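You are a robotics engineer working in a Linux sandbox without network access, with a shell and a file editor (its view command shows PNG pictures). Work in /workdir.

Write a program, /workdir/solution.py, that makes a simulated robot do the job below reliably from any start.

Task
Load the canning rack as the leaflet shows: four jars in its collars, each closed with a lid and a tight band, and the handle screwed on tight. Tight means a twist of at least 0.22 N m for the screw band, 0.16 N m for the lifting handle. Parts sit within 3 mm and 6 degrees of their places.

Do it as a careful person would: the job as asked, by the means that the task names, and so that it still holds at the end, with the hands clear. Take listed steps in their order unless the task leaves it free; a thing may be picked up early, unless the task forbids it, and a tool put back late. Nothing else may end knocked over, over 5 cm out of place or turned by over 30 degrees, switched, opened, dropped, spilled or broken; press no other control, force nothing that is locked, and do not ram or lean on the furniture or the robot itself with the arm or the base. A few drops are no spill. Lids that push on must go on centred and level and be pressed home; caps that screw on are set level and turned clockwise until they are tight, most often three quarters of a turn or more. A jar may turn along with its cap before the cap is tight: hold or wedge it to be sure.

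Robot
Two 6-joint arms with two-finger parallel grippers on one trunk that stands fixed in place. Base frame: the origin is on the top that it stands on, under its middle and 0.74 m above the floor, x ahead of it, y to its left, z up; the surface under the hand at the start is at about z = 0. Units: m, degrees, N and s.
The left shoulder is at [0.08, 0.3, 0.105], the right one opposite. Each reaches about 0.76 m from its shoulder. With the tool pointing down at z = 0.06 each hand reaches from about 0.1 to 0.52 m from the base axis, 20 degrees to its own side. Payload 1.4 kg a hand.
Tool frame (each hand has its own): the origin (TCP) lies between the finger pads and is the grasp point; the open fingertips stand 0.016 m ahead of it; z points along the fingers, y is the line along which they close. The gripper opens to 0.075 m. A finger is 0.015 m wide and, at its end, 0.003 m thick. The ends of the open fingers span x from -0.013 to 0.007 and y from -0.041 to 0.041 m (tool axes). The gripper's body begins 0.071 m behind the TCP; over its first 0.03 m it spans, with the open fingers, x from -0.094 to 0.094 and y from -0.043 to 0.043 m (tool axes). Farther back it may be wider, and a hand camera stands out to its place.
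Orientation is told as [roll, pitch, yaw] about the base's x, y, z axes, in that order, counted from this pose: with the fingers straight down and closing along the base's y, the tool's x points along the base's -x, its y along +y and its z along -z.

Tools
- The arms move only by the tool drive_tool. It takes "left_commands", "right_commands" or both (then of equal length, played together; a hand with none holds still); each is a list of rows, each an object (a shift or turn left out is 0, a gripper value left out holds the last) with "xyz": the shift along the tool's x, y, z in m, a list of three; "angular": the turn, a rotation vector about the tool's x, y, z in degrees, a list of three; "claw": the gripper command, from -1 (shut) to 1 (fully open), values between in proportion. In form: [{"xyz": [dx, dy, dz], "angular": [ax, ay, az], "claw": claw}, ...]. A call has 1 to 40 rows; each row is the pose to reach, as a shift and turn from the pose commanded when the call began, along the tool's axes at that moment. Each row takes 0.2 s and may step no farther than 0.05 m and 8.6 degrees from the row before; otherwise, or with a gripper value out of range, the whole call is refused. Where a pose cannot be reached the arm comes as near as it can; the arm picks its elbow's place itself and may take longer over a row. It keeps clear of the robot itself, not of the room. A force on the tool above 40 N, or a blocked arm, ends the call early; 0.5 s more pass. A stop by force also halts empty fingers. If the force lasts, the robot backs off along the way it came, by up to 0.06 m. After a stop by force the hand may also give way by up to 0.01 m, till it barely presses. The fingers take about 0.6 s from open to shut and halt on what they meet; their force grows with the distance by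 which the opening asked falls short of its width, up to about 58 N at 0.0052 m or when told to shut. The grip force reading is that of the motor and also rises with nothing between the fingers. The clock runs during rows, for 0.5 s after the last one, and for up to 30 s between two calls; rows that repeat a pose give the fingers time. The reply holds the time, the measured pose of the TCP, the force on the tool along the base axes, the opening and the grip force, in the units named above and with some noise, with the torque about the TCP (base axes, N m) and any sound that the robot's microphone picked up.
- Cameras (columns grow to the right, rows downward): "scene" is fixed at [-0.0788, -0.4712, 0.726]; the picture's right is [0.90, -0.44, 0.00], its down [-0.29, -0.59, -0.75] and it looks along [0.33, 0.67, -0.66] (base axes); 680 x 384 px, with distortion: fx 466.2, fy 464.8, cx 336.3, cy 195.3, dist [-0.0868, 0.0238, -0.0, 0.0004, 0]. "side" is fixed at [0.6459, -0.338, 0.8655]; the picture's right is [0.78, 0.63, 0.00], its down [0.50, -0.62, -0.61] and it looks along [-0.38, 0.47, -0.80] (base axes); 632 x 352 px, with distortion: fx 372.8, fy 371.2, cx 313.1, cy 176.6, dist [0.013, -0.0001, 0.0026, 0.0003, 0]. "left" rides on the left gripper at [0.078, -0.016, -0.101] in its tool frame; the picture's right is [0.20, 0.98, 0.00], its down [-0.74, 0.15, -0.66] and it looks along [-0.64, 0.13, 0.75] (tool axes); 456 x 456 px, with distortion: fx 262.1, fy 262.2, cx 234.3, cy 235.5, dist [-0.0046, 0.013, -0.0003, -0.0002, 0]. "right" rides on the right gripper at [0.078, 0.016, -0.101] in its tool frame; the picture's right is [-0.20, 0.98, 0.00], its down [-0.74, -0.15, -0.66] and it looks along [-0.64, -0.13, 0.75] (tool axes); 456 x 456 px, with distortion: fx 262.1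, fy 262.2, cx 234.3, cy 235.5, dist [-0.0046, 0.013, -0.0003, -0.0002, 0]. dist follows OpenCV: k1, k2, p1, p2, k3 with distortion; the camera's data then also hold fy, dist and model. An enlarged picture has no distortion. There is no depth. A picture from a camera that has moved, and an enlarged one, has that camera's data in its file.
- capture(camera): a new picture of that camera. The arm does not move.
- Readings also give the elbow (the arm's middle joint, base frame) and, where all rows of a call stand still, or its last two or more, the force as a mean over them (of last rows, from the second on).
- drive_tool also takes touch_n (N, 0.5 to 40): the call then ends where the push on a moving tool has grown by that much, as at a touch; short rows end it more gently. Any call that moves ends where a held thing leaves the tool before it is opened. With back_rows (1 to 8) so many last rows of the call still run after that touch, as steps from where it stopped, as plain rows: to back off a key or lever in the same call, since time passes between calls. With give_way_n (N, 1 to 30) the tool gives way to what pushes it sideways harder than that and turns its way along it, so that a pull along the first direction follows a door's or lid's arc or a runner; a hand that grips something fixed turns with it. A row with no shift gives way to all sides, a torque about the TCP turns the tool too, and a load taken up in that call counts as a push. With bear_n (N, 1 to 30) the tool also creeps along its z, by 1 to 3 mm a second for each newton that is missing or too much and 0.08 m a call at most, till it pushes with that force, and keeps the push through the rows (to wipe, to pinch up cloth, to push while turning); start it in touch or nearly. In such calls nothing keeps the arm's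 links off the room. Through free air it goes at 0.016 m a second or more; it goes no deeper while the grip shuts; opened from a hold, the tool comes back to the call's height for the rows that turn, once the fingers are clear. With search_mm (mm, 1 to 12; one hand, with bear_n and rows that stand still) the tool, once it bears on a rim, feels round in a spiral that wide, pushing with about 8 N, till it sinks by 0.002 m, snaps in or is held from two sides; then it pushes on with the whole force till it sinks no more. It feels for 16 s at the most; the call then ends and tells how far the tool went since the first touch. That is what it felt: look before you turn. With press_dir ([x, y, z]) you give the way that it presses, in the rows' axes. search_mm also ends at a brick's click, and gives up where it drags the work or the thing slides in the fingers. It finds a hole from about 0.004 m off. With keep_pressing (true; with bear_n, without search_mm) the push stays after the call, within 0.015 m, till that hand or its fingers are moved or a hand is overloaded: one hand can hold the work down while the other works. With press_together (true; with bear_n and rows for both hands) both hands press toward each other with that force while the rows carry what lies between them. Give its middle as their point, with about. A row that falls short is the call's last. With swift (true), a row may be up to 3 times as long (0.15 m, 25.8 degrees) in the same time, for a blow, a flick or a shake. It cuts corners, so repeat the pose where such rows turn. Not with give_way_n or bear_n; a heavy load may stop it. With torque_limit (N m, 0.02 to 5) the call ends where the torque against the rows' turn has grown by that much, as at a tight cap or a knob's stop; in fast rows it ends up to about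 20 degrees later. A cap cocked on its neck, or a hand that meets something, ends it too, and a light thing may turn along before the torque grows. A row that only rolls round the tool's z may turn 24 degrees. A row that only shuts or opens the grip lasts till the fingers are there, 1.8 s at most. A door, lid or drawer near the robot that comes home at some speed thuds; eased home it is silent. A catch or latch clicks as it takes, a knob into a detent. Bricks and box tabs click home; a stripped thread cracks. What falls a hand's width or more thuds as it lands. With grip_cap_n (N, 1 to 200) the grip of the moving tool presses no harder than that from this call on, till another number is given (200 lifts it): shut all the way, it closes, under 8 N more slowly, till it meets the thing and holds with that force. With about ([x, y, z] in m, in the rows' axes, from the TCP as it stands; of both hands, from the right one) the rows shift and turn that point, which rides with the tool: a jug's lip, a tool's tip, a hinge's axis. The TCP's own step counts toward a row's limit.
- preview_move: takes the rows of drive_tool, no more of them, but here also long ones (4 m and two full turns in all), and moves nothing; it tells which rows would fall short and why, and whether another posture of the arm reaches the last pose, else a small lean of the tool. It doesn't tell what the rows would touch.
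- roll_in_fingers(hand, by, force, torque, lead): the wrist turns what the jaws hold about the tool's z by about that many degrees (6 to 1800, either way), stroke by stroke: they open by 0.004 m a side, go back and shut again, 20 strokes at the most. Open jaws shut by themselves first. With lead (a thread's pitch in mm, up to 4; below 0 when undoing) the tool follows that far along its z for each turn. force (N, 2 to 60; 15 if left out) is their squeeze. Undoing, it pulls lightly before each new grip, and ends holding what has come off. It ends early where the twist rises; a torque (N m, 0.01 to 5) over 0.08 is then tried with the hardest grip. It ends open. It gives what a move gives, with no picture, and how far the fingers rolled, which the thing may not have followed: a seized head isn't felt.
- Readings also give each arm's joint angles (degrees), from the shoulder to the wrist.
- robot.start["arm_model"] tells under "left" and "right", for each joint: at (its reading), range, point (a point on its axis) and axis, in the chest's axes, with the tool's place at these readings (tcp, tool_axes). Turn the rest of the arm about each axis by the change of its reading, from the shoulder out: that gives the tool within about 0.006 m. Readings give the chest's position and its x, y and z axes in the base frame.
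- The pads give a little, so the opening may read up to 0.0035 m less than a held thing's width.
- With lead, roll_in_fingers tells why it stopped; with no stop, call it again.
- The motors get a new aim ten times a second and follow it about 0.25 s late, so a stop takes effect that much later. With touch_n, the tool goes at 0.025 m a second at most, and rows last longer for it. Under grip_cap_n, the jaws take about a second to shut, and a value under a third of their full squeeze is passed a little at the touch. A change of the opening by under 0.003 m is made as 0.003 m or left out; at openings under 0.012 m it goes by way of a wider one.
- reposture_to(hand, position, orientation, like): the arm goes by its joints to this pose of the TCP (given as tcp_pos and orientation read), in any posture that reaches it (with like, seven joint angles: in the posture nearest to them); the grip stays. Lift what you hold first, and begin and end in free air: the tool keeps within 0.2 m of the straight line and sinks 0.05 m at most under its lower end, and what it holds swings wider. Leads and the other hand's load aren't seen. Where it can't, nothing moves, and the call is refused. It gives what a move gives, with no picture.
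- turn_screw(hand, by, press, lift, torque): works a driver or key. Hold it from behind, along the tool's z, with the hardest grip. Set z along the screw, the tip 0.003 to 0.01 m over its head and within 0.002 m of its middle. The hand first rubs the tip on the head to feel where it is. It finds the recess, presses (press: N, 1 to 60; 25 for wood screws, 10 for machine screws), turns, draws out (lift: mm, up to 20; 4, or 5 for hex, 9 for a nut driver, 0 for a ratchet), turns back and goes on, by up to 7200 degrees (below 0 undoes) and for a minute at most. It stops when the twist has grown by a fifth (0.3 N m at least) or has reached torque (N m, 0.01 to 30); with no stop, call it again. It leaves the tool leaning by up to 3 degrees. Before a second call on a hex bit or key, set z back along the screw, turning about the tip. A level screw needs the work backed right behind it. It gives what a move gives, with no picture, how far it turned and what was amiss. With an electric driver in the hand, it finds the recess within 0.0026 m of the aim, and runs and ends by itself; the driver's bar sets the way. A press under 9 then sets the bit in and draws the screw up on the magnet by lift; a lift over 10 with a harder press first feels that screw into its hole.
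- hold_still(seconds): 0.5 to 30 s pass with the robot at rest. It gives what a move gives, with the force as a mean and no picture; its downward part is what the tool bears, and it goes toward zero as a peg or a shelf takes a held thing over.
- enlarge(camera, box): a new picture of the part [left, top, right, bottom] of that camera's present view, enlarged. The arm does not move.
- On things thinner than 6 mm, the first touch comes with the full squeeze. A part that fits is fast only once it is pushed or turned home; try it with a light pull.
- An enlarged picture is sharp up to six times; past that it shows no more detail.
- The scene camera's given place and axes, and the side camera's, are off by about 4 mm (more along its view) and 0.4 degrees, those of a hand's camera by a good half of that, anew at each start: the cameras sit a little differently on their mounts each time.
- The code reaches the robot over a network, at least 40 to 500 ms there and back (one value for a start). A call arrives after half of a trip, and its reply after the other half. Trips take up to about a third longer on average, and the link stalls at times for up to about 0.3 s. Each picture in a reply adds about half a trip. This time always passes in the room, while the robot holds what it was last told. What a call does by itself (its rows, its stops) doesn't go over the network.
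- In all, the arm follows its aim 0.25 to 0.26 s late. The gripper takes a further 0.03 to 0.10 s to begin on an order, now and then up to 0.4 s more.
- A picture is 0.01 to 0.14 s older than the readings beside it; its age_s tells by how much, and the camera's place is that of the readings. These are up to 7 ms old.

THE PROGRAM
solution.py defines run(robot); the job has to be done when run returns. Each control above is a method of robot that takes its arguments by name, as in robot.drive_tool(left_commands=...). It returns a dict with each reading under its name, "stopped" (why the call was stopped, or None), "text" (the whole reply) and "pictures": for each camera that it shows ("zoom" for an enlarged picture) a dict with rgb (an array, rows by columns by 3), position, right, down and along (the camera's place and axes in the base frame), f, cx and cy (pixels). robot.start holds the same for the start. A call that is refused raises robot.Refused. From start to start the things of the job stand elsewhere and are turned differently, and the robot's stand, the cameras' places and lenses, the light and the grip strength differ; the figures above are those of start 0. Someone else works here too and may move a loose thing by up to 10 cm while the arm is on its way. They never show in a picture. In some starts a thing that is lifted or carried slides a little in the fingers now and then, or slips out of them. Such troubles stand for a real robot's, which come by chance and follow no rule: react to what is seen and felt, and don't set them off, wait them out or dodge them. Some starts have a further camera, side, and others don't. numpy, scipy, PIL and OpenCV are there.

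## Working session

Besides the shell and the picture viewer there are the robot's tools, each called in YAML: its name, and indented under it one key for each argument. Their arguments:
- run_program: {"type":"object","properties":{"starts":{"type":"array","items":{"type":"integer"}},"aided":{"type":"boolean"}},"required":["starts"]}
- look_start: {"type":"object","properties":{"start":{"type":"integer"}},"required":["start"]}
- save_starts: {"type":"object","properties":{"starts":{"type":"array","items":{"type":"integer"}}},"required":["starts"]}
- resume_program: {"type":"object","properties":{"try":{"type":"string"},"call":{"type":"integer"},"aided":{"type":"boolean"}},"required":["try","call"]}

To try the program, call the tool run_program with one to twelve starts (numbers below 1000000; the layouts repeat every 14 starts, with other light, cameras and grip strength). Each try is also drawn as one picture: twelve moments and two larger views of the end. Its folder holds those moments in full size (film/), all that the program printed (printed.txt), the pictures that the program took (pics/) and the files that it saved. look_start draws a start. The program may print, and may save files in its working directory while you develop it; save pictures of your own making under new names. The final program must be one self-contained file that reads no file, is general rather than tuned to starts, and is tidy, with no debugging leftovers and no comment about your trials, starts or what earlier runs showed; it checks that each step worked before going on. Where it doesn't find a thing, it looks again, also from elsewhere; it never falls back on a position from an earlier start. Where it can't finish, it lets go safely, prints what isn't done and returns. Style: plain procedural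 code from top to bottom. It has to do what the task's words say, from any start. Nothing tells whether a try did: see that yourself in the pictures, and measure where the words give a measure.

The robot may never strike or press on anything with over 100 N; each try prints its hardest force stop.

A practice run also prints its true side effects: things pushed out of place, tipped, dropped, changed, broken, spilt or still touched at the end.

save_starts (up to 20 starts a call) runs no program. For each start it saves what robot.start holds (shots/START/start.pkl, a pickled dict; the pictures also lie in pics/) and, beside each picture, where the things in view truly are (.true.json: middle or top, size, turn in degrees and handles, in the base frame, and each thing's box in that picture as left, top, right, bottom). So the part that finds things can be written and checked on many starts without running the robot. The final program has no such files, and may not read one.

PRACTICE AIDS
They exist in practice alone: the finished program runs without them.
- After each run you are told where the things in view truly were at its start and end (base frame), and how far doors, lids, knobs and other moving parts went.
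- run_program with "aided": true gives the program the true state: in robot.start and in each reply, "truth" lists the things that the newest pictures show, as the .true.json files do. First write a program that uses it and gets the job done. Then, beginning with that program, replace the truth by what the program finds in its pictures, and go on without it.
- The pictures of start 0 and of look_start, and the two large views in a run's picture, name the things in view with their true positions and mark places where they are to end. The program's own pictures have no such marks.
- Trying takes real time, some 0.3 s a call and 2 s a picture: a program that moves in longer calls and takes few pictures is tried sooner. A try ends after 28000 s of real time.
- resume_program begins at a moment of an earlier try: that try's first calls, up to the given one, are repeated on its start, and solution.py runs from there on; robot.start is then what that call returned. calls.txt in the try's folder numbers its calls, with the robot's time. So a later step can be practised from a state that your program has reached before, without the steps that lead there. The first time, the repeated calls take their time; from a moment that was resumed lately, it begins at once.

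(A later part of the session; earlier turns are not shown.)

```bash
cd /workdir && cat exp.py && cat mk.sh && wc -l src/*.py solution.py && ls runs | tail -5
```

```text
def main(robot):
    D['text']=True
    world=make_world(robot); get_bearings(world)
    for _ in range(4):
        if 'handle' in world['tight']: break
        try: mount_handle(world)
        except RuntimeError: log(traceback.format_exc()[-600:]); free_hands(world)
    free_hands(world)
#!/bin/sh
# usage: mk.sh exp.py  -> dev build ; mk.sh -> final build
cd /workdir
if [ -n "$1" ]; then cat src/p*.py dev.py "$@" > solution.py; else cat src/p*.py > solution.py; fi
python3 -m py_compile solution.py
    68 src/p0_head.py
   108 src/p1_kin.py
   390 src/p2_vision.py
   134 src/p3_motion.py
   270 src/p4_map.py
    76 src/p5_calib.py
   125 src/p6_survey.py
   335 src/p7_carry.py
   325 src/p8_screw.py
    70 src/p9_run.py
  2028 solution.py
  3929 total
029_start122
029_start123
029_start125
030_start3
030_start5
```

```bash
cd /workdir && cat src/p0_head.py src/p1_kin.py
```

```text
"""Loads the canning rack as its leaflet shows: jars, lids, screw bands, then the lifting handle.

Units are metres and radians unless a name says otherwise. A pose is a pair (position, axes), the
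axes being the columns of a rotation matrix. "Read" poses are those that the motors report; all
others are true poses, got from the read ones through a calibration on the rack's hole pattern.
"""
from itertools import product

import cv2
import numpy as np
from scipy import ndimage
from scipy.optimize import least_squares, linear_sum_assignment
from scipy.spatial import cKDTree
from scipy.spatial.transform import Rotation

# The robot.
HANDS = ("left", "right")
SIDE = {"left": 1, "right": -1}
BASE_X, BASE_Y = 0.06, 0.3
SHOULDER_OUT, SHOULDER_UP = 0.02, 0.105
UPPER_ARM, FOREARM, WRIST_LINK = 0.264, 0.25224, 0.0741
ELBOW_KINK = np.arctan2(0.06, 0.245)
WRIST_TO_TCP = np.array([0.044, 0.0, 0.1662])
JOINT_LOW = np.radians([-140, -88, 2, -88, -88, -118])
JOINT_HIGH = np.radians([140, 118, 175, 88, 88, 118])
JOINT_STIFFNESS = np.array([160, 200, 160, 14, 12, 8.0])
SAG = np.radians([0, 1.3, 0.3, 0, 0, 0])  # how far each joint gives unread, per metre of reach
TOOL_DOWN = np.diag([-1.0, 1.0, -1.0])
CAMERA_PLACE = np.array([0.0782, -0.0162, -0.1006])
CAMERA_RIGHT = np.array([0.203, 0.9792, 0.0])
CAMERA_ALONG = np.array([-0.6425, 0.1331, 0.7546])
OPENING = 0.075
UP = np.array([0.0, 0.0, 1.0])
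FINGER_CORNERS = np.array([[x, y, z] for x, thick, z in (
    (0.007, 0.003, 0.016), (-0.008, 0.003, 0.016), (0.007, 0.031, -0.06), (-0.096, 0.031, -0.058)) for y in (0, thick)])

# The rack and its parts.
HOLE_PITCH, HOLE_ROWS = 0.01262, 12
PLATE_TOP, PLATE_HALF = 0.005, 0.085
COLLAR_OFFSET, COLLAR_INNER, COLLAR_OUTER, COLLAR_TOP = 0.0458, 0.0293, 0.032, 0.0245
BOSS_RADIUS, BOSS_TOP, STUD_TOP = 0.01, 0.012, 0.023

PEDESTAL_TOP = 0.024
RADIUS = {"collar": 0.033, "jar": 0.028, "lid": 0.0235, "band": 0.027}
HEIGHT = {"collar": 0.025, "jar": 0.064, "lid": 0.004, "band": 0.014}
SEAT = {"collar": 0.0, "jar": 0.004, "lid": 0.066, "band": 0.057, "handle": 0.012}  # height of the foot when in place
THREAD_TRAVEL = 0.005
LEAST_SCORE = {"jar": 0.3, "lid": 0.45, "band": 0.4, "handle": 0.43}

# How each part is held: how high up on it, how far ahead of the TCP, the opening beforehand, force, width.
GRIPS = {"jar": {"height": 0.04, "ahead": 0.005, "opening": 0.075, "force": 25, "width": 0.0555},
         "lid": {"height": 0.002, "ahead": 0.0105, "opening": 0.066, "force": 12, "width": 0.0455},
         "band": {"height": 0.007, "ahead": 0.0095, "opening": 0.072, "force": 25, "width": 0.053},
         "handle": {"height": 0.037, "ahead": 0.006, "opening": 0.03, "force": 30, "width": 0.009},
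         "knob": {"height": 0.097, "ahead": 0.001, "opening": 0.056, "force": 30, "width": 0.029}}
HANDLE_LENGTH, KNOB_MIDDLE, KNOB_RADIUS = 0.11, 0.013, 0.015

# Each part is round about an axis. Its rims: height, radius, and the range of the cosine to the line of
# sight within which the rim shows. Its flanks: height and radius at both ends.
RIMS = {"jar": [(0.059, 0.0203, -0.3, 1), (0.064, 0.02, -1, 0), (0.064, 0.0235, -0.3, 1), (0.001, 0.0275, -1, -0.3)],
        "lid": [(0.0033, 0.0235, -1, 1), (0.0043, 0.0097, -1, 1)],
        "band": [(0.014, 0.0188, -1, 1), (0.014, 0.0259, -1, 1), (0.0, 0.027, -1, -0.3)],
        "collar": [(COLLAR_TOP, COLLAR_INNER, -1, 1), (COLLAR_TOP, COLLAR_OUTER, -1, 1)],
        "stud": [(BOSS_TOP, BOSS_RADIUS, -1, 1), (PLATE_TOP, BOSS_RADIUS, -1, -0.3), (STUD_TOP, 0.0033, -1, 1)],
        "handle": [(0.0, 0.009, -1, 0), (0.014, 0.009, -1, 0), (0.11, 0.008, -1, 0)]}
FLANKS = {"jar": [(0.006, 0.028, 0.046, 0.028)],
          "handle": [(0.001, 0.009, 0.013, 0.009), (0.018, 0.005, 0.08, 0.005), (0.085, 0.009, 0.0905, 0.0147),
                     (0.0915, 0.0147, 0.1025, 0.0147), (0.1035, 0.0147, 0.109, 0.009)]}

# ---------------------------------------------------------------- geometry and kinematics

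def turn(vector):
    """The rotation matrix of a rotation vector."""
    return cv2.Rodrigues(np.array(vector, float))[0]


def turn_between(a, b):
    """The rotation vector, in base axes, that takes the axes a to the axes b."""
    return Rotation.from_matrix(b @ a.T).as_rotvec()


def unit(v):
    return v / np.linalg.norm(v, axis=-1, keepdims=True)


def wrap(angle):
    return (angle + np.pi) % (2 * np.pi) - np.pi


def at_height(point, z):
    return np.array([point[0], point[1], z])


def tool_axes(yaw, lean=0.0):
    """Fingers down and closing level; the camera looks toward yaw, and lean tips the fingers that way."""
    return turn(UP * yaw) @ turn([0, -lean, 0]) @ TOOL_DOWN


def arm_base(hand):
    return np.array([BASE_X, SIDE[hand] * BASE_Y, 0.0])


def bearing(hand, point):
    """Direction and level distance of a point from the arm's base."""
    d = point[:2] - arm_base(hand)[:2]
    return np.arctan2(d[1], d[0]), np.hypot(*d)


def forward(hand, q):
    """The TCP's pose at the joint angles q (base, shoulder, elbow, wrist pitch, wrist yaw, roll)."""
    slopes = np.array([q[1], q[1] + q[2] - ELBOW_KINK, q[1] + q[2] + q[3]])
    lengths = np.array([UPPER_ARM, FOREARM, WRIST_LINK])
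    swing = turn(UP * q[0])
    wrist = swing @ [SHOULDER_OUT + lengths @ np.sin(slopes), 0, SHOULDER_UP + lengths @ np.cos(slopes)]
    axes = swing @ turn([0, slopes[2], 0]) @ turn([q[4], 0, 0]) @ turn(UP * q[5])
    return arm_base(hand) + wrist + axes @ WRIST_TO_TCP, axes


def inverse(hand, pose):
    """Joint angles for a pose, elbow up; the elbow's is below its range where the pose is too far."""
    wrist = pose[0] - pose[1] @ WRIST_TO_TCP - arm_base(hand)
    swing = np.arctan2(wrist[1], wrist[0])
    m = turn(-UP * swing) @ pose[1]
    slope = np.arctan2(m[0, 2], m[2, 2]) % (2 * np.pi)
    out = np.hypot(wrist[0], wrist[1]) - SHOULDER_OUT - WRIST_LINK * np.sin(slope)
    up = wrist[2] - SHOULDER_UP - WRIST_LINK * np.cos(slope)
    cosine = (out ** 2 + up ** 2 - UPPER_ARM ** 2 - FOREARM ** 2) / (2 * UPPER_ARM * FOREARM)
    bend = np.arccos(np.clip(cosine, -1, 1))
    shoulder = np.arctan2(out, up) - np.arctan2(FOREARM * np.sin(bend), UPPER_ARM + FOREARM * np.cos(bend))
    elbow = bend + ELBOW_KINK if cosine < 1 else 1 - cosine
    return np.array([swing, shoulder, elbow, slope - shoulder - elbow,
                     -np.arcsin(m[1, 2]), np.arctan2(m[1, 0], m[1, 1])])


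def true_pose(hand, errors, read):
    """Where the TCP truly is at a read pose. errors: six joint offsets, the base's tilt and shift."""
    position, axes = forward(hand, inverse(hand, read) + errors[:6] + SAG * bearing(hand, read[0])[1])
    tilt = turn([errors[6], errors[7], 0])
    return arm_base(hand) + errors[8:11] + tilt @ (position - arm_base(hand)), tilt @ axes


def joints_for(arm, pose):
    """The joint readings at which the TCP is truly at this pose."""
    hand, errors = arm["hand"], arm["errors"]
    tilt = turn([errors[6], errors[7], 0]).T
    level = arm_base(hand) + tilt @ (pose[0] - arm_base(hand) - errors[8:11]), tilt @ pose[1]
    q = inverse(hand, level) - errors[:6]
    return q - SAG * bearing(hand, forward(hand, q)[0])[1]


def joint_room(q):
    """How far the tightest joint is from its end; a nearly stretched elbow counts as near its end."""
    return min(np.min(q - JOINT_LOW), np.min(JOINT_HIGH - q), (q[2] - ELBOW_KINK - np.radians(12)) / 2)


def camera_mount(hand, errors):
    """The hand camera's pose in the tool frame. errors[11:] are its shift and turn on the mount."""
    mirror = np.array([1, SIDE[hand], 1])
    along = unit(CAMERA_ALONG * mirror)
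    down = unit(np.cross(along, CAMERA_RIGHT * mirror * SIDE[hand]))
    axes = np.stack([np.cross(down, along), down, along], 1)
    return CAMERA_PLACE * mirror + errors[11:14], turn(errors[14:17]) @ axes


def compose(a, b):
    return a[0] + a[1] @ b[0], a[1] @ b[1]


def invert(a):
    return -a[1].T @ a[0], a[1].T


def read_pose(reply, hand):
    angles = Rotation.from_euler("xyz", reply[hand + "_orientation"], degrees=True)
    return np.array(reply[hand + "_tcp_pos"], float), angles.as_matrix() @ TOOL_DOWN
```

```bash
cd /workdir && cat src/p3_motion.py src/p4_map.py
```

```text
# ---------------------------------------------------------------- moving and looking

def make_arms(robot):
    """Each arm's state; the latest reply is shared between them."""
    reply = dict(robot.start)
    views = {hand: make_view(robot.start["pictures"][hand], None) for hand in HANDS}
    return {hand: {"robot": robot, "hand": hand, "errors": np.zeros(17), "reply": reply, "lens": view["lens"],
                   "pixels": np.array(view["rgb"].shape[1::-1]), "held": None} for hand, view in views.items()}


def reading(arm, name):
    return arm["reply"][arm["hand"] + "_" + name]


def tcp_pose(arm):
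    return true_pose(arm["hand"], arm["errors"], read_pose(arm["reply"], arm["hand"]))


def joints_now(arm):
    return inverse(arm["hand"], read_pose(arm["reply"], arm["hand"]))


def reaches(arm, pose, room=0.02):
    return joint_room(joints_for(arm, pose)) > room


def within_reach(arm, pose):
    """The pose, shifted toward the middle of the arm's range by as much as it needs."""
    direction, distance = bearing(arm["hand"], pose[0])
    step = 0.005 * np.sign(0.28 - distance) * np.array([np.cos(direction), np.sin(direction), 0])
    shifted = [(pose[0] + count * step, pose[1]) for count in range(int(abs(0.28 - distance) / 0.005) + 1)]
    return next((each for each in shifted if reaches(arm, each, 0.05)), shifted[-1])


def drive(arm, rows, **options):
    arm["reply"].update(arm["robot"].drive_tool(**{arm["hand"] + "_commands": rows}, **options))
    return arm["reply"]["stopped"]


def row_to(start, pose):
    """The drive_tool row that leads from one pose to another."""
    return {"xyz": ((pose[0] - start[0]) @ start[1]).tolist(),
            "angular": np.degrees(turn_between(start[1], pose[1]) @ start[1]).tolist()}


def joint_path(corners, step=np.radians(2)):
    path = [corners[0]]
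    for a, b in zip(corners, corners[1:]):
        path.extend(np.linspace(a, b, int(np.abs(b - a).max() / step) + 2)[1:])


def follow(arm, corners, stride=0.04, claw=None, **options):
    """Move through these joint angles, easing in and out. Returns why it stopped, or None."""
    path = joint_path([joints_now(arm)] + list(corners))
    poses = [forward(arm["hand"], q) for q in path]
    steps = [max(np.linalg.norm(b[0] - a[0]) / stride, np.linalg.norm(turn_between(a[1], b[1])) / np.radians(7.8))
             for a, b in zip(poses, poses[1:])]
    progress = np.r_[0, np.cumsum(steps)]
    ease = min(0.5, progress[-1] / 3)
    marks = np.r_[np.linspace(ease, progress[-1] - ease, int(progress[-1] - 2 * ease) + 2), progress[-1]]
    poses = [forward(arm["hand"], [np.interp(mark, progress, angle) for angle in path.T]) for mark in marks]
    start = forward(arm["hand"], path[0])
    while poses:
        batch, poses = poses[:40], poses[40:]
        rows = [row_to(start, pose) for pose in batch]
        stopped = drive(arm, rows if claw is None else [{**row, "claw": claw} for row in rows], **options)
        if stopped:
            return stopped
        start = batch[-1]
    return None


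def slide(arm, pose, stride=0.02, **options):
    """Move in a straight line to a pose near by. Returns why it stopped, or None."""
    start = tcp_pose(arm)
    spin = turn_between(start[1], pose[1])
    parts = np.linspace(0, 1, int(np.linalg.norm(pose[0] - start[0]) / 0.02) + 2)[1:]
    corners = [joints_for(arm, (start[0] + part * (pose[0] - start[0]), turn(part * spin) @ start[1])) for part in parts]
    return follow(arm, corners, stride, **options)


def settle(arm, pose, within=0.0007, tries=4):
    """Work the joints' friction out until the TCP rests at the pose; returns the distance left."""
    aim = forward(arm["hand"], joints_for(arm, pose))
    for attempt in range(tries + 1):
        now = read_pose(arm["reply"], arm["hand"])
        gap, twist = np.linalg.norm(aim[0] - now[0]), np.linalg.norm(turn_between(now[1], aim[1]))
        if attempt == tries or (gap < within and twist < np.radians(0.6)):
            return gap
        if gap > 0.01 or twist > np.radians(4):
            slide(arm, pose)
        else:
            part = 1 if gap > 0.0025 else 0.7
            drive(arm, [{name: [part * value for value in values] for name, values in row_to(now, aim).items()}] * 2)


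def claw_for(opening):
    return float(np.clip(2 * opening / OPENING - 1, -1, 1))


def set_fingers(arm, opening, **options):
    drive(arm, [{"claw": claw_for(opening)}] * 2, **options)


def camera_pose(arm):
    return compose(tcp_pose(arm), camera_mount(arm["hand"], arm["errors"]))


def look(arm, box=None):
    """A new view from the hand's camera, of the whole picture or of an enlarged box."""
    robot, hand = arm["robot"], arm["hand"]
    if box is None:
        picture = robot.capture(camera=hand)["pictures"][hand]
    else:
        picture = robot.enlarge(camera=hand, box=[int(value) for value in box])["pictures"]["zoom"]
    return {**make_view(picture, camera_pose(arm)), "hand": hand, "read": read_pose(arm["reply"], hand),
            "opening": reading(arm, "gripper_width"), "held": arm["held"]}


def look_at(arm, point, half):
    """An enlarged view of what lies within half of a point."""
    whole = {"lens": arm["lens"], "dist": np.zeros(5), "pose": camera_pose(arm)}
    size = np.clip(arm["lens"][0, 0] * half / (np.asarray(point) - whole["pose"][0]).dot(whole["pose"][1][:, 2]), 40, 220)
    middle = np.clip(project(whole, point), size, arm["pixels"] - size)
    return look(arm, np.r_[middle - size, middle + size])


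def looking_pose(arm, point, height, lean, twist=0.0, off=np.radians(20)):
    """The pose at this height from which the camera has the point that far off the fingers' direction."""
    axes = tool_axes(bearing(arm["hand"], point)[0], lean) @ turn(UP * twist)
    sight, camera = axes @ [-np.sin(off), 0, np.cos(off)], axes @ (CAMERA_PLACE * [1, 0, 1])
    return point - camera + sight * (height + camera[2] - point[2]) / sight[2], axes


# ---------------------------------------------------------------- what stands where

MAP_STEP = 0.005
MAP_GRID = level_grid([0.3, 0, 0], 1.05, MAP_STEP)[100:-100]


def map_value(layer, points):
    cells = (np.asarray(points)[..., :2] - MAP_GRID[0, 0, :2]) / MAP_STEP
    return ndimage.map_coordinates(layer, np.moveaxis(cells, -1, 0), order=1, mode="nearest")


def distance_to(cells):
    return MAP_STEP * ndimage.distance_transform_edt(~cells) if cells.any() else np.ones(cells.shape)


def bare_cells(view, colours):
    """The map's cells in which this view sees the bare bench."""
    sight = MAP_GRID - view["pose"][0]
    steep = np.hypot(sight[..., 0], sight[..., 1]) < np.tan(np.radians(66)) * view["pose"][0][2]
    return steep & lookup(view, ndimage.binary_opening(colours["wood"], iterations=2), MAP_GRID)


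def draw_map(world):
    """Distances to tall and to low obstacles. Tall is what lies off the bench or covers much of it."""
    labels = ndimage.label(world["bare"])[0]
    sizes = np.bincount(labels.ravel())[labels] * world["bare"]
    bench = np.zeros(labels.shape, np.uint8)
    cv2.fillConvexPoly(bench, cv2.convexHull(np.argwhere(sizes > 0.1 * sizes.max())[:, ::-1].astype(np.int32)), 1)
    own = np.zeros(labels.shape, bool)
    for centre in [arm_base(hand) for hand in HANDS] + [np.zeros(3)]:
        own |= np.linalg.norm(MAP_GRID - centre, axis=2) < 0.13
    covered = (sizes < 40) & ~own
    if world["rack"] is None:
        covered &= bench == 0
    else:
        covered &= np.abs((MAP_GRID - world["rack"][0]) @ world["rack"][1]).max(2) > PLATE_HALF + 0.015
    tall = covered & (distance_to(distance_to(~covered) > 0.06) < 0.085)
    for part in world["parts"]:
        near = np.linalg.norm(MAP_GRID - at_height(middle_of(part), 0), axis=2) < (0.065 if part["kind"] == "handle" else 0.04)
        tall &= ~near
        covered &= ~near | (part["kind"] == "lid")
    world["to_tall"] = distance_to(tall) - distance_to(~tall)
    world["to_low"] = distance_to(ndimage.binary_opening(covered, iterations=2))


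def middle_of(part):
    return part["place"] + part["axis"] * (HANDLE_LENGTH / 2 if part["kind"] == "handle" else 0)


def apart(a, b):
    return np.hypot(*(np.asarray(a) - b)[:2])


def over_rack(world, point, margin=0.0):
    return np.abs(((point - world["rack"][0]) @ world["rack"][1])[:2]).max() < PLATE_HALF + margin


def clashes(a, b):
    """Whether two sightings must be of one and the same thing."""
    kinds = {a["kind"], b["kind"]}
    return apart(middle_of(a), middle_of(b)) < (0.04 if "handle" not in kinds or len(kinds) == 1 else 0.025)


def is_gone(view, colours, part):
    """Whether the view shows the part's place well, and no such part in it."""
    around = part["place"] + circle(0.03, 8) + UP * 0.02
    if np.linalg.norm(part["place"] - view["pose"][0]) > 0.36 or not lookup(view, ~hand_mask(view), around).all():
        return False
    if part["kind"] == "handle":
        return share(view, colours["wood"], part["place"], np.linspace(0, 0.1, 8)[:, None] * part["axis"]) > 0.6
    top = circle(RADIUS[part["kind"]] - 0.005, 12) + UP * 0.8 * HEIGHT[part["kind"]]
    other = colours["wood"] | colours["grey"] if part["kind"] == "lid" else colours["wood"]
    return share(view, other, part["place"], top) > 0.8 and not has_colour(view, colours, part["kind"], part["place"])


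def colours_in(world, view):
    return colours_of(view, world["chroma"][view["hand"]])


def note_parts(world, view):
    """Bring the list of loose parts up to date with what this view shows."""
    colours = colours_in(world, view)
    parts = [part for part in world["parts"] if not is_gone(view, colours, part)]
    eye = view["pose"][0]
    for part in find_round_parts(view, colours) + find_handle(view, colours):
        middle = middle_of(part)
        behind_load = any(top != "collar" for top in world["load"]) and over_rack(
            world, middle + (eye - middle) * (0.07 - middle[2]) / (eye[2] - middle[2]), 0.01)
        bench_around = map_value(world["bare"] * 1.0, middle + circle(0.05, 24)).mean()
        if over_rack(world, middle) or behind_load or bench_around < (0.4 if part["kind"] == "lid" else 0.25):
            continue
        unusual = part["kind"] == "lid" and middle[2] < PEDESTAL_TOP / 2
        part["merit"] = part["score"] * min(1, 0.3 / np.linalg.norm(middle - eye)) * (0.85 if unusual else 1)
        if all(part["merit"] > other["merit"] for other in parts if clashes(part, other)):
            parts = [other for other in parts if not clashes(part, other)] + [part]
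    world["parts"] = parts


def note_bench(world, view):
    world["bare"] |= bare_cells(view, colours_in(world, view))


def forget(world, part):
    world["parts"] = [other for other in world["parts"] if other is not part]


def slot_foot(world, slot, kind):
    return collar_places(world["rack"])[slot] + UP * SEAT[kind]


# ---------------------------------------------------------------- keeping clear

def hand_balls(hand, opening):
    """Balls (x, y, z, radius) that cover the hand, in the tool frame."""
    balls = [[x, y, -0.076, 0.017] for x in (-0.084, -0.046, -0.008) for y in (-0.032, 0, 0.032)]
    balls += [[-0.044, 0, z, 0.032] for z in (-0.11, -0.15, -0.19)]
    balls += [[0.076, -0.016 * SIDE[hand], -0.108, 0.024], [0.04, 0, -0.125, 0.02], [0.0, 0, -0.125, 0.02]]
    for part in np.linspace(0, 1, 7):
        radius = 0.002 + 0.012 * part
        for x in np.linspace(-0.006 - 0.078 * part, 0.007 - radius, 2 + int(3 * part)):
            balls += [[x, side * (opening / 2 + radius), 0.014 - 0.072 * part, radius] for side in (-1, 1)]
    return np.array(balls)


def part_balls(part):
    """Balls that cover the underside of a part."""
    if part["kind"] == "handle":
        return np.array([[*(part["place"] + part["axis"] * along), radius] for along, radius in
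                         ((0.007, 0.01), (0.03, 0.006), (0.05, 0.006), (0.07, 0.006), (0.097, 0.016))])
    across = unit(np.cross(part["axis"], [0, 1, 0.01]))
    frame = np.array([across, np.cross(part["axis"], across), part["axis"]])
    return np.c_[part["place"] + (circle(RADIUS[part["kind"]] - 0.006, 8) + UP * 0.006) @ frame, np.full(8, 0.006)]


def moved_part(pose, part):
    return {**part, "place": pose[0] + pose[1] @ part["place"], "axis": pose[1] @ part["axis"]}


def tool_balls(arm, opening=None, held=None):
    balls = hand_balls(arm["hand"], reading(arm, "gripper_width") if opening is None else opening)
    held = held or arm["held"]
    return balls if held is None else np.r_[balls, part_balls(held)]


def arm_balls(arm, q, balls):
    """The tool's balls, then the wrist motor's, then eight for the arm's links, in the base frame."""
    hand = arm["hand"]
    position, axes = true_pose(hand, arm["errors"], forward(hand, q))
    q = q + arm["errors"][:6]
    wrist = position - axes @ WRIST_TO_TCP
    motor = wrist + axes @ turn(-UP * q[5]) @ [-0.052, 0, -0.016]
    swing = turn(UP * q[0])
    shoulder = arm_base(hand) + arm["errors"][8:11] + swing @ [SHOULDER_OUT, 0, SHOULDER_UP]
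    elbow = shoulder + swing @ [np.sin(q[1]), 0, np.cos(q[1])] * UPPER_ARM
    knuckle = wrist - swing @ [np.sin(q[1:4].sum()), 0, np.cos(q[1:4].sum())] * WRIST_LINK
    links = np.r_[np.linspace(knuckle, elbow, 4), np.linspace(elbow, shoulder, 5)[1:]]
    return np.r_[np.c_[position + balls[:, :3] @ axes.T, balls[:, 3]], [[*motor, 0.048]], np.c_[links, np.full(8, 0.048)]]


def other_arm(world, arm):
    return world["arms"]["left" if arm["hand"] == "right" else "right"]


def obstacles_for(world, arm, spare=None, parked=False):
    """Posts (x, y, radius, top) for all but what stands at the point spare, and the other arm's balls."""
    posts = [[0, 0, 0.05, 1]] + [[*arm_base(hand)[:2], 0.05, 0.15] for hand in HANDS]
    for part in world["parts"]:
        if spare is not None and apart(middle_of(part), spare) < 0.025:
            continue
        if part["kind"] == "handle":
            posts += [[x, y, radius, z + radius] for x, y, z, radius in part_balls(part)]
        else:
            posts.append([*part["place"][:2], RADIUS[part["kind"]], part["place"][2] + HEIGHT[part["kind"]]])
    if world["rack"] is not None:
        tall = SEAT["handle"] + HANDLE_LENGTH + THREAD_TRAVEL
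        rack = [[*world["rack"][0][:2], 0.016, tall if world["handle_on"] else STUD_TOP]]
        for place, top in zip(collar_places(world["rack"]), world["load"]):
            rack += [[*place[:2], 0.046, PLATE_TOP], [*place[:2], RADIUS["collar"], HEIGHT["collar"]],
                     [*place[:2], RADIUS["jar"], SEAT[top] + HEIGHT[top]]]
        posts += [post for post in rack if spare is None or apart(post[:2], spare[:2]) > 0.02]
    other = other_arm(world, arm)
    q = joints_for(other, parking_pose(world, other)) if parked else joints_now(other)
    return np.array(posts), arm_balls(other, q, tool_balls(other))


def ball_gap(a, b):
    return (np.linalg.norm(a[:, None, :3] - b[:, :3], axis=2) - a[:, None, 3] - b[:, 3]).min()


def gaps(world, obstacles, balls):
    """The least gaps to the things near by, to the tall things, and to the robot's links."""
    posts, other = obstacles
    hand, radius = balls[:-8, :3], balls[:-8, 3]
    out = np.linalg.norm(hand[:, None, :2] - posts[:, :2], axis=2) - posts[:, 2]
    up = hand[:, 2:] - posts[:, 3]
    to_posts = np.hypot(np.maximum(out, 0), np.maximum(up, 0)) + np.minimum(np.maximum(out, up), 0)
    to_low = np.maximum(map_value(world["to_low"], hand), hand[:, 2] - 0.008) + 0.005
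    return ((np.minimum(to_posts.min(1), to_low) - radius).min(), (map_value(world["to_tall"], hand) - radius).min(),
            min(ball_gap(balls, other) - 0.015, ball_gap(balls[:-9], balls[-4:])))


def crowding(world, obstacles, balls):
    """A cost that is zero with room to spare and about four at a touch."""
    near, tall, links = gaps(world, obstacles, balls)
    return 4 * max(1 - near / 0.012, 0) ** 2 + 2 * max(1 - tall / 0.04, 0) + 4 * max(1 - links / 0.015, 0) ** 2


def stance(hand, swing, radius, z, lean):
    """A pose given by the degrees that the arm swings outward, its distance from the base, height and lean."""
    direction = SIDE[hand] * np.radians(swing)
    return (arm_base(hand) + [radius * np.cos(direction), radius * np.sin(direction), z],
            tool_axes(direction, np.radians(lean)))


def drawn_in(arm, pose, radius, z):
    """The pose drawn in to at most that radius and raised to at least that height."""
    direction, distance = bearing(arm["hand"], pose[0])
    position = pose[0] - max(distance - radius, 0) * np.array([np.cos(direction), np.sin(direction), 0])
    return within_reach(arm, (at_height(position, max(position[2], z)), pose[1]))


def go_to(world, arm, pose, opening=None):
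    """Move to a pose in free air by the clearest of a few ways."""
    obstacles, balls = obstacles_for(world, arm), tool_balls(arm, opening)
    start, goal = joints_now(arm), joints_for(arm, pose)
    ways = [[goal]]
    for radius, z in ((0.3, 0.15), (0.22, 0.17)):
        first, last = (joints_for(arm, drawn_in(arm, each, radius, z)) for each in (tcp_pose(arm), pose))
        ways += [[first, goal], [last, goal], [first, last, goal]]
    first, last = (np.clip(q + np.radians([0, -8, -12, 12, 0, 0]), JOINT_LOW + 0.05, JOINT_HIGH - 0.05) for q in (start, goal))
    ways += [[first, goal], [last, goal], [first, last, goal]]

    def cost(way):
        path = joint_path([start] + way, np.radians(4))
        places = [arm_balls(arm, q, balls) for q in path]
        lengths = [np.linalg.norm(b[:, :3] - a[:, :3], axis=1).max() for a, b in zip(places, places[1:])]
        costs = [crowding(world, obstacles, each) + 20 * max(0.085 - (each[:-8, 2] - each[:-8, 3]).min(), 0) for each in places]
        return np.dot(lengths, 0.5 + np.add(costs[1:], costs[:-1]) / 2) + 0.3 * max(costs) + 100 * (min(map(joint_room, way)) < 0)

    claw = None if opening is None else claw_for(opening)
    stopped = follow(arm, min(ways, key=cost), 0.03 if arm["held"] else 0.04, claw)
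    if stopped and not arm["held"]:
        raise RuntimeError(f"the {arm['hand']} arm was stopped on its way ({stopped})")
    return stopped


def over_bench(world, arm, pose):
    """Whether the hand at this pose is well clear of the walls and of all else that is tall."""
    balls = arm_balls(arm, joints_for(arm, pose), tool_balls(arm))[:-8]
    return (map_value(world["to_tall"], balls[:, :3]) - balls[:, 3]).min() > 0.015


def parking_pose(world, arm):
    """The arm drawn in and swung outward as far as there is room."""
    poses = [stance(arm["hand"], swing, 0.16, 0.17, 10) for swing in (80, 65, 50, 35, 20, 0)]
    return next((pose for pose in poses if over_bench(world, arm, pose)), poses[-1])


def park(world, arm):
    pose = parking_pose(world, arm)
    if np.linalg.norm(tcp_pose(arm)[0] - pose[0]) > 0.05:
        go_to(world, arm, pose)


def travel(world, arm, pose, opening=None):
    """Park the other arm, then go to a pose."""
    park(world, other_arm(world, arm))
    return go_to(world, arm, pose, opening)
```

```bash
cd /workdir && cat src/p7_carry.py
```

```text
# ---------------------------------------------------------------- choosing grips

LEANS = np.radians([0, 10, -10, 20, 28, 36])
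ROLLS = np.radians(np.arange(-112, 113, 16))
HOVER = {"jar": 0.135, "lid": 0.118, "band": 0.118, "handle": 0.118}
COSTLY = 12
DETOUR = {"jar": 3, "lid": 6, "band": 1.5, "handle": 3}  # the cost of setting a part down for the other arm
UNDER = {"jar": "collar", "lid": "jar", "band": "lid"}


def tip_height(pose, opening):
    """The height of the lowest corner of the fingertips."""
    tips = np.concatenate([(FINGER_CORNERS[:4] + [0, opening / 2, 0]) * [1, side, 1] for side in (-1, 1)])
    return pose[0][2] + (tips @ pose[1][2]).min()


def grip_pose(part, axes):
    """The pose with these axes in which a part is gripped, drawn back as far as the bench demands."""
    grip = GRIPS[part["kind"]]
    position = part["place"] + part["axis"] * grip["height"] - axes[:, 2] * grip["ahead"]
    bench = part["place"][2] if part["place"][2] < 0.005 else 0
    if part["kind"] == "handle":  # the fingers' slanted edges need room on the shaft
        position += part["axis"] * 0.009 * np.sign(part["axis"] @ axes[:, 0])
    return position + axes[:, 2] * max(bench - tip_height((position, axes), grip["opening"]), 0) / axes[2, 2], axes


def held_by(pose, part, grip=None):
    """The part in the frame of a tool at this pose, whose axes are kept as those that hold it level."""
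    return {**moved_part(invert(pose), part), "level": pose[1], "grip": grip or part["kind"]}


def way_up(arm, pose, kind):
    """The highest pose straight above this one that the arm reaches, and the pose to hover at."""
    height = max(HOVER[kind], pose[0][2] + 0.04)
    above = [(at_height(pose[0], z), pose[1]) for z in np.linspace(height, pose[0][2] + 0.035, 7)]
    back = 0.5 * (height - pose[0][2]) * pose[1][:, 2] * [1, 1, 0] / pose[1][2, 2]
    return (next((each for each in above if reaches(arm, each, 0.04)), None),
            within_reach(arm, (at_height(pose[0] + back, height), pose[1])))


def pose_cost(world, arm, obstacles, pose, held):
    """How crowded and how strained the way down to a pose is, with open fingers and with the part in them."""
    room = joint_room(joints_for(arm, pose))
    above, hover = way_up(arm, pose, held["kind"]) if room > 0.05 else (None, None)
    if above is None:
        return np.inf
    balls = tool_balls(arm, GRIPS[held["kind"]]["opening"], held)
    way = joint_path([joints_for(arm, each) for each in (pose, above, hover)], np.radians(12))
    costs = [crowding(world, obstacles, arm_balls(arm, q, balls)) for q in way[1:]]
    costs.append(crowding(world, obstacles, arm_balls(arm, way[0], hand_balls(arm["hand"], GRIPS[held["kind"]]["opening"]))))
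    failures = sum(np.linalg.norm(pose[0] - other[0]) < 0.02 and np.linalg.norm(turn_between(pose[1], other[1])) < 0.5
                   for other in world["failed"])
    return max(costs) + max(1 - room / 0.2, 0) + 0.1 * abs(way[0][5]) + 5 * apart(above[0], hover[0]) + 1.5 * failures


def best_pose(world, arm, held, middle):
    """The least cost of having the held part level with its middle at a point, and the pose for that."""
    obstacles = obstacles_for(world, arm, middle, parked=True)
    yaw = bearing(arm["hand"], middle)[0] - np.arctan2(-held["level"][0, 1], held["level"][1, 1])
    poses = [(middle - axes @ middle_of(held), axes) for axes in (turn(UP * (yaw + roll)) @ held["level"] for roll in ROLLS)]
    return min(((pose_cost(world, arm, obstacles, pose, held), pose) for pose in poses), key=lambda choice: choice[0])


def grip_choices(world, part):
    """For each arm and lean: the arm, the cost of holding an upright part where it is, and the pose."""
    return [(arm, *best_pose(world, arm, held_by(grip_pose(part, tool_axes(0, lean)), part), part["place"]))
            for arm in world["arms"].values() for lean in LEANS]


def next_errand(world, kind, slots):
    """The part to fetch next, the arm and pose to grip it with, and its slot; no slot means: bring it nearer."""
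    parts = loose_parts(world, kind, len(slots))
    if not parts:
        raise RuntimeError(f"no further {kind} was found")
    sources = [grip_choices(world, part) for part in parts]
    targets = [grip_choices(world, upright(kind, slot_foot(world, slot, kind))) for slot in slots]
    leaning = np.tile((LEANS / np.radians(20)) ** 2 + 0.3 * (LEANS != 0), 2)
    errands = {}
    for i, source in enumerate(sources):
        lifting = leaning + [cost for _, cost, _ in source]
        for j, target in enumerate(targets):
            direct = lifting + [cost for _, cost, _ in target]
            detour = lifting.min() + min(leaning + [cost for _, cost, _ in target]) + DETOUR[kind]
            best = direct.argmin() if direct.min() <= detour else lifting.argmin()
            errands[i, j] = (min(direct.min(), detour, 1000), lifting[best] - leaning[best], leaning[best],
                             (parts[i], source[best][0], source[best][2], slots[j] if direct.min() <= detour else None))
    pairs = zip(*linear_sum_assignment([[errands[i, j][0] for j in range(len(slots))] for i in range(len(parts))]))
    _, lifting, _, errand = min((errands[pair] for pair in pairs), key=lambda each: each[1] - 0.5 * each[2])
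    if lifting > COSTLY:
        raise RuntimeError(f"no {kind} can be gripped without knocking something")
    return errand


def free_spot(world, arms, kind):
    """The roomiest place on the bench that these arms reach well."""
    room = np.minimum(np.minimum(world["to_low"], world["to_tall"] - 0.05), 0.12)
    for x, y, radius, top in obstacles_for(world, arms[0])[0]:
        room = np.minimum(room, np.hypot(MAP_GRID[..., 0] - x, MAP_GRID[..., 1] - y) - radius - min(top, 0.1) / 3)
    room = np.minimum(room, 0.09 if kind == "handle" else 0.065)
    for arm in arms:
        distance = np.linalg.norm(MAP_GRID - arm_base(arm["hand"]), axis=2)
        room -= np.maximum(0.12 - MAP_GRID[..., 0], 0)
        room -= 0.4 * np.maximum(distance - 0.41, 0) + 0.02 * np.abs(distance - 0.3) + (distance > 0.5)
    return MAP_GRID[np.unravel_index(room.argmax(), room.shape)]


# ---------------------------------------------------------------- picking up and setting down

def raised(pose, by):
    return pose[0] + UP * by, pose[1]


def holds(arm, grip=None):
    """Whether the fingers stand as far apart as the held part is wide."""
    return abs(reading(arm, "gripper_width") - GRIPS[grip or arm["held"]["grip"]]["width"]) < 0.0045


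def rise(arm, kind):
    """Go straight up and on to the hovering height. Returns why it stopped, or None."""
    now = tcp_pose(arm)
    above, hover = way_up(arm, now, kind)
    steps = [] if above is None else [(position, now[1]) for position in np.linspace(now[0], above[0], 4)[1:]]
    return follow(arm, [joints_for(arm, pose) for pose in steps + [hover]], 0.018)


def look_round(world, arm):
    view = look(arm)
    note_bench(world, view)
    note_parts(world, view)
    draw_map(world)
    return view


def let_slip(world, arm):
    """The part has left the fingers: open them and see where it went."""
    kind, arm["held"] = arm["held"]["kind"], None
    set_fingers(arm, OPENING)
    here = at_height(tcp_pose(arm)[0], 0)
    travel(world, arm, within_reach(arm, looking_pose(arm, here, 0.17, np.radians(15))))
    look_round(world, arm)
    if kind in UNDER and over_rack(world, here, 0.05):
        view = find_rack_again(world, arm)
        for slot in open_slots(world, kind):
            seen = fit_resting(view, upright(kind, set_down_place(world, slot, kind)))
            if seen["score"] > LEAST_SCORE[kind] and has_colour(view, colours_in(world, view), kind, seen["place"]):
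                world["load"][slot] = kind


def pick_up(world, arm, part, pose):
    """Grip a loose part and lift it. Returns whether it is in the hand."""
    kind, grip = part["kind"], GRIPS[part["kind"]]
    held = held_by(pose, part)
    above, hover = way_up(arm, pose, kind)
    travel(world, arm, hover, grip["opening"])
    if not over_rack(world, part["place"]):
        forget(world, part)
        look_round(world, arm)
        part = next((other for other in world["parts"] if other["kind"] == kind and apart(other["place"], part["place"]) < 0.012), None)
    world["failed"].append(pose)
    if part is None or pose_cost(world, arm, obstacles_for(world, arm, middle_of(part)), pose, held) > 2 * COSTLY:
        return False
    top = HEIGHT.get(kind, 0.012)
    clear = part["place"][2] + top + 0.011 - tip_height(pose, grip["opening"])
    slide(arm, above)
    slide(arm, raised(grip_pose(part, pose[1]), clear))
    view = look_at(arm, middle_of(part) + UP * 0.7 * top, 0.07 if kind == "handle" else 0.045)
    seen = fit_resting(view, part, kind != "jar")
    if seen["score"] > 0.25:
        twist = np.cross(moved_part(pose, held)["axis"], seen["axis"])[2]
        pose = grip_pose(seen, turn(UP * twist) @ pose[1])
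        to_bench = tip_height(pose, grip["opening"]) < 0.0045
        settle(arm, raised(pose, clear))
        slide(arm, raised(pose, -0.003 * to_bench), touch_n=6)
        left = tcp_pose(arm)[0][2] - pose[0][2]
        if left < 0.005:
            settle(arm, raised(pose, (left + 0.0005) * to_bench), 0.0012, 2)
            set_fingers(arm, 0, grip_cap_n=grip["force"])
            if holds(arm, kind):
                forget(world, part)
                arm["held"] = held_by(pose, seen)
                if not rise(arm, kind) and holds(arm):
                    world["failed"].pop()
                    return True
                let_slip(world, arm)
                return False
            set_fingers(arm, grip["opening"])
    rise(arm, kind)
    forget(world, part)
    look_round(world, arm)
    return False


def measure_held(arm):
    """See where exactly the held part sits in the fingers."""
    pose = tcp_pose(arm)
    part = moved_part(pose, arm["held"])
    if part["kind"] == "handle":
        view = {**look_at(arm, middle_of(part), 0.055), "held": None}
        across, along = np.cross(pose[1][:, 1], part["axis"]), part["axis"]
        seen = fit_part(view, part, [across, along], False, [across, pose[1][:, 1]], GRIPS[part["grip"]]["height"], 0.008)
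    else:
        view = {**look_at(arm, part["place"] + 0.6 * UP * HEIGHT[part["kind"]], 0.045), "held": None}
        seen = fit_part(view, part, depth=True)
    if seen["score"] > 0.25:
        arm["held"] = moved_part(invert(pose), seen)


def lower(arm, pose, clear):
    """Come to rest that far above a pose, then go down till it touches. Returns the height left."""
    slide(arm, raised(pose, clear), 0.015)
    settle(arm, raised(pose, clear), 0.0005)
    slide(arm, raised(pose, -0.003), touch_n=6)
    return tcp_pose(arm)[0][2] - pose[0][2]


def feel_home(arm, pose):
    """Feel round for the opening with a held part that rests on a rim. Returns the height left."""
    drive(arm, [{}] * 3, bear_n=6, search_mm=4, press_dir=(-UP @ tcp_pose(arm)[1]).tolist())
    return tcp_pose(arm)[0][2] - pose[0][2]


def let_go(arm):
    """Open the fingers and go up. Returns the part as it was left."""
    part = moved_part(tcp_pose(arm), arm["held"])
    arm["held"] = None
    set_fingers(arm, min(GRIPS[part["grip"]]["width"] + 0.016, OPENING))
    rise(arm, part["kind"])
    return part


def set_aside(world, arm, taker):
    """Set the held part down on a free spot of the bench where the arm taker reaches it."""
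    held = arm["held"]
    slope = (held["level"] @ held["axis"])[2]
    height = slope * HANDLE_LENGTH / 2 + 0.009 * (1 - slope) if held["kind"] == "handle" else 0
    cost, pose = best_pose(world, arm, held, at_height(free_spot(world, [arm, taker], held["kind"]), height))
    if cost > COSTLY:
        cost, pose = best_pose(world, arm, held, at_height(free_spot(world, [arm], held["kind"]), height))
    above, hover = way_up(arm, pose, held["kind"])
    if travel(world, arm, hover) or slide(arm, above or hover) or not holds(arm):
        return let_slip(world, arm)
    lower(arm, pose, 0.02)
    world["parts"].append({**let_go(arm), "merit": 0})
    look_round(world, arm)


def open_slots(world, kind):
    return [slot for slot, top in enumerate(world["load"]) if top == UNDER[kind]]


def set_down_place(world, slot, kind):
    return slot_foot(world, slot, kind) + UP * THREAD_TRAVEL * (kind == "band")


def look_into_slot(world, arm, slot, hover):
    """What is topmost in the slot, seen from beside it so that the held part hides none of it; or None."""
    sides = [within_reach(arm, (hover[0] + side * 0.06 * hover[1][:, 1] - 0.012 * hover[1][:, 0] * [1, 1, 0], hover[1]))
             for side in (-1, 1)]
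    obstacles, balls = obstacles_for(world, arm, parked=True), tool_balls(arm)
    pose = min(sides, key=lambda side: crowding(world, obstacles, arm_balls(arm, joints_for(arm, side), balls))
               + 10 * apart(side[0], world["rack"][0]) - 30 * abs((side[0] - hover[0]) @ hover[1][:, 1]))
    if travel(world, arm, pose):
        return None
    track_rack(world, look(arm))
    top = upright(world["load"][slot], slot_foot(world, slot, world["load"][slot]))
    seen = fit_resting(look_at(arm, top["place"] + UP * HEIGHT[top["kind"]], 0.045), top)
    return seen if seen["score"] > 0.28 else None


def put_in_slot(world, arm, slot):
    """Put the held part into its place in the rack. Returns whether it is seen to sit there."""
    kind, under = arm["held"]["kind"], world["load"][slot]
    seat = set_down_place(world, slot, kind)[2]
    for _ in range(4):
        cost, pose = best_pose(world, arm, arm["held"], set_down_place(world, slot, kind))
        if cost > COSTLY or not holds(arm):
            break
        above, hover = way_up(arm, pose, kind)
        below = look_into_slot(world, arm, slot, hover)
        if not holds(arm):
            break
        if below is None:
            find_rack_again(world, arm)
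            continue
        if slide(arm, hover):
            continue
        measure_held(arm)
        pose = at_height(below["place"], seat) - pose[1] @ arm["held"]["place"], pose[1]
        slide(arm, above)
        left = lower(arm, pose, SEAT[under] + HEIGHT[under] + 0.008 - seat)
        if kind != "lid" and 0.003 < left < 0.025 and holds(arm):
            left = feel_home(arm, pose)
        if left < (0.004 if kind == "band" else 0.007) and holds(arm):
            let_go(arm)
            return sits_in_slot(world, arm, slot, upright(kind, at_height(below["place"], seat)))
        world["failed"].append(pose)
        rise(arm, kind)
    if holds(arm):
        set_aside(world, arm, nearer_arm(world, world["rack"][0]))
    else:
        let_slip(world, arm)
    return False


def sits_in_slot(world, arm, slot, part):
    """Check a part that was just let go. One that sits askew is listed as loose, to be taken again."""
    view = look_at(arm, part["place"] + UP * HEIGHT[part["kind"]], 0.06)
    places = level_grid(part["place"], 0.015, 0.001).reshape(-1, 3)
    best = places[outline_score(view, part["kind"], places, UP, 4).argmax()]
    seen = fit_part(view, upright(part["kind"], best), depth=part["kind"] != "jar")
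    if seen["score"] < 0.25 or not has_colour(view, colours_in(world, view), part["kind"], seen["place"]):
        look_round(world, arm)
        return False
    if apart(seen["place"], part["place"]) > 0.003 or seen["place"][2] > part["place"][2] + 0.004:
        world["parts"].append({**seen, "merit": 2})
        return False
    world["load"][slot] = part["kind"]
    return True


def nearer_arm(world, point):
    return min(world["arms"].values(), key=lambda arm: bearing(arm["hand"], point)[1])


def fill_slot(world, kind):
    """Fetch one part of this kind and put it into the rack, or at least nearer to it."""
    part, arm, pose, slot = next_errand(world, kind, open_slots(world, kind))
    if not pick_up(world, arm, part, pose):
        return
    if slot is None:
        set_aside(world, arm, nearer_arm(world, world["rack"][0]))
    else:
        put_in_slot(world, arm, slot)
```

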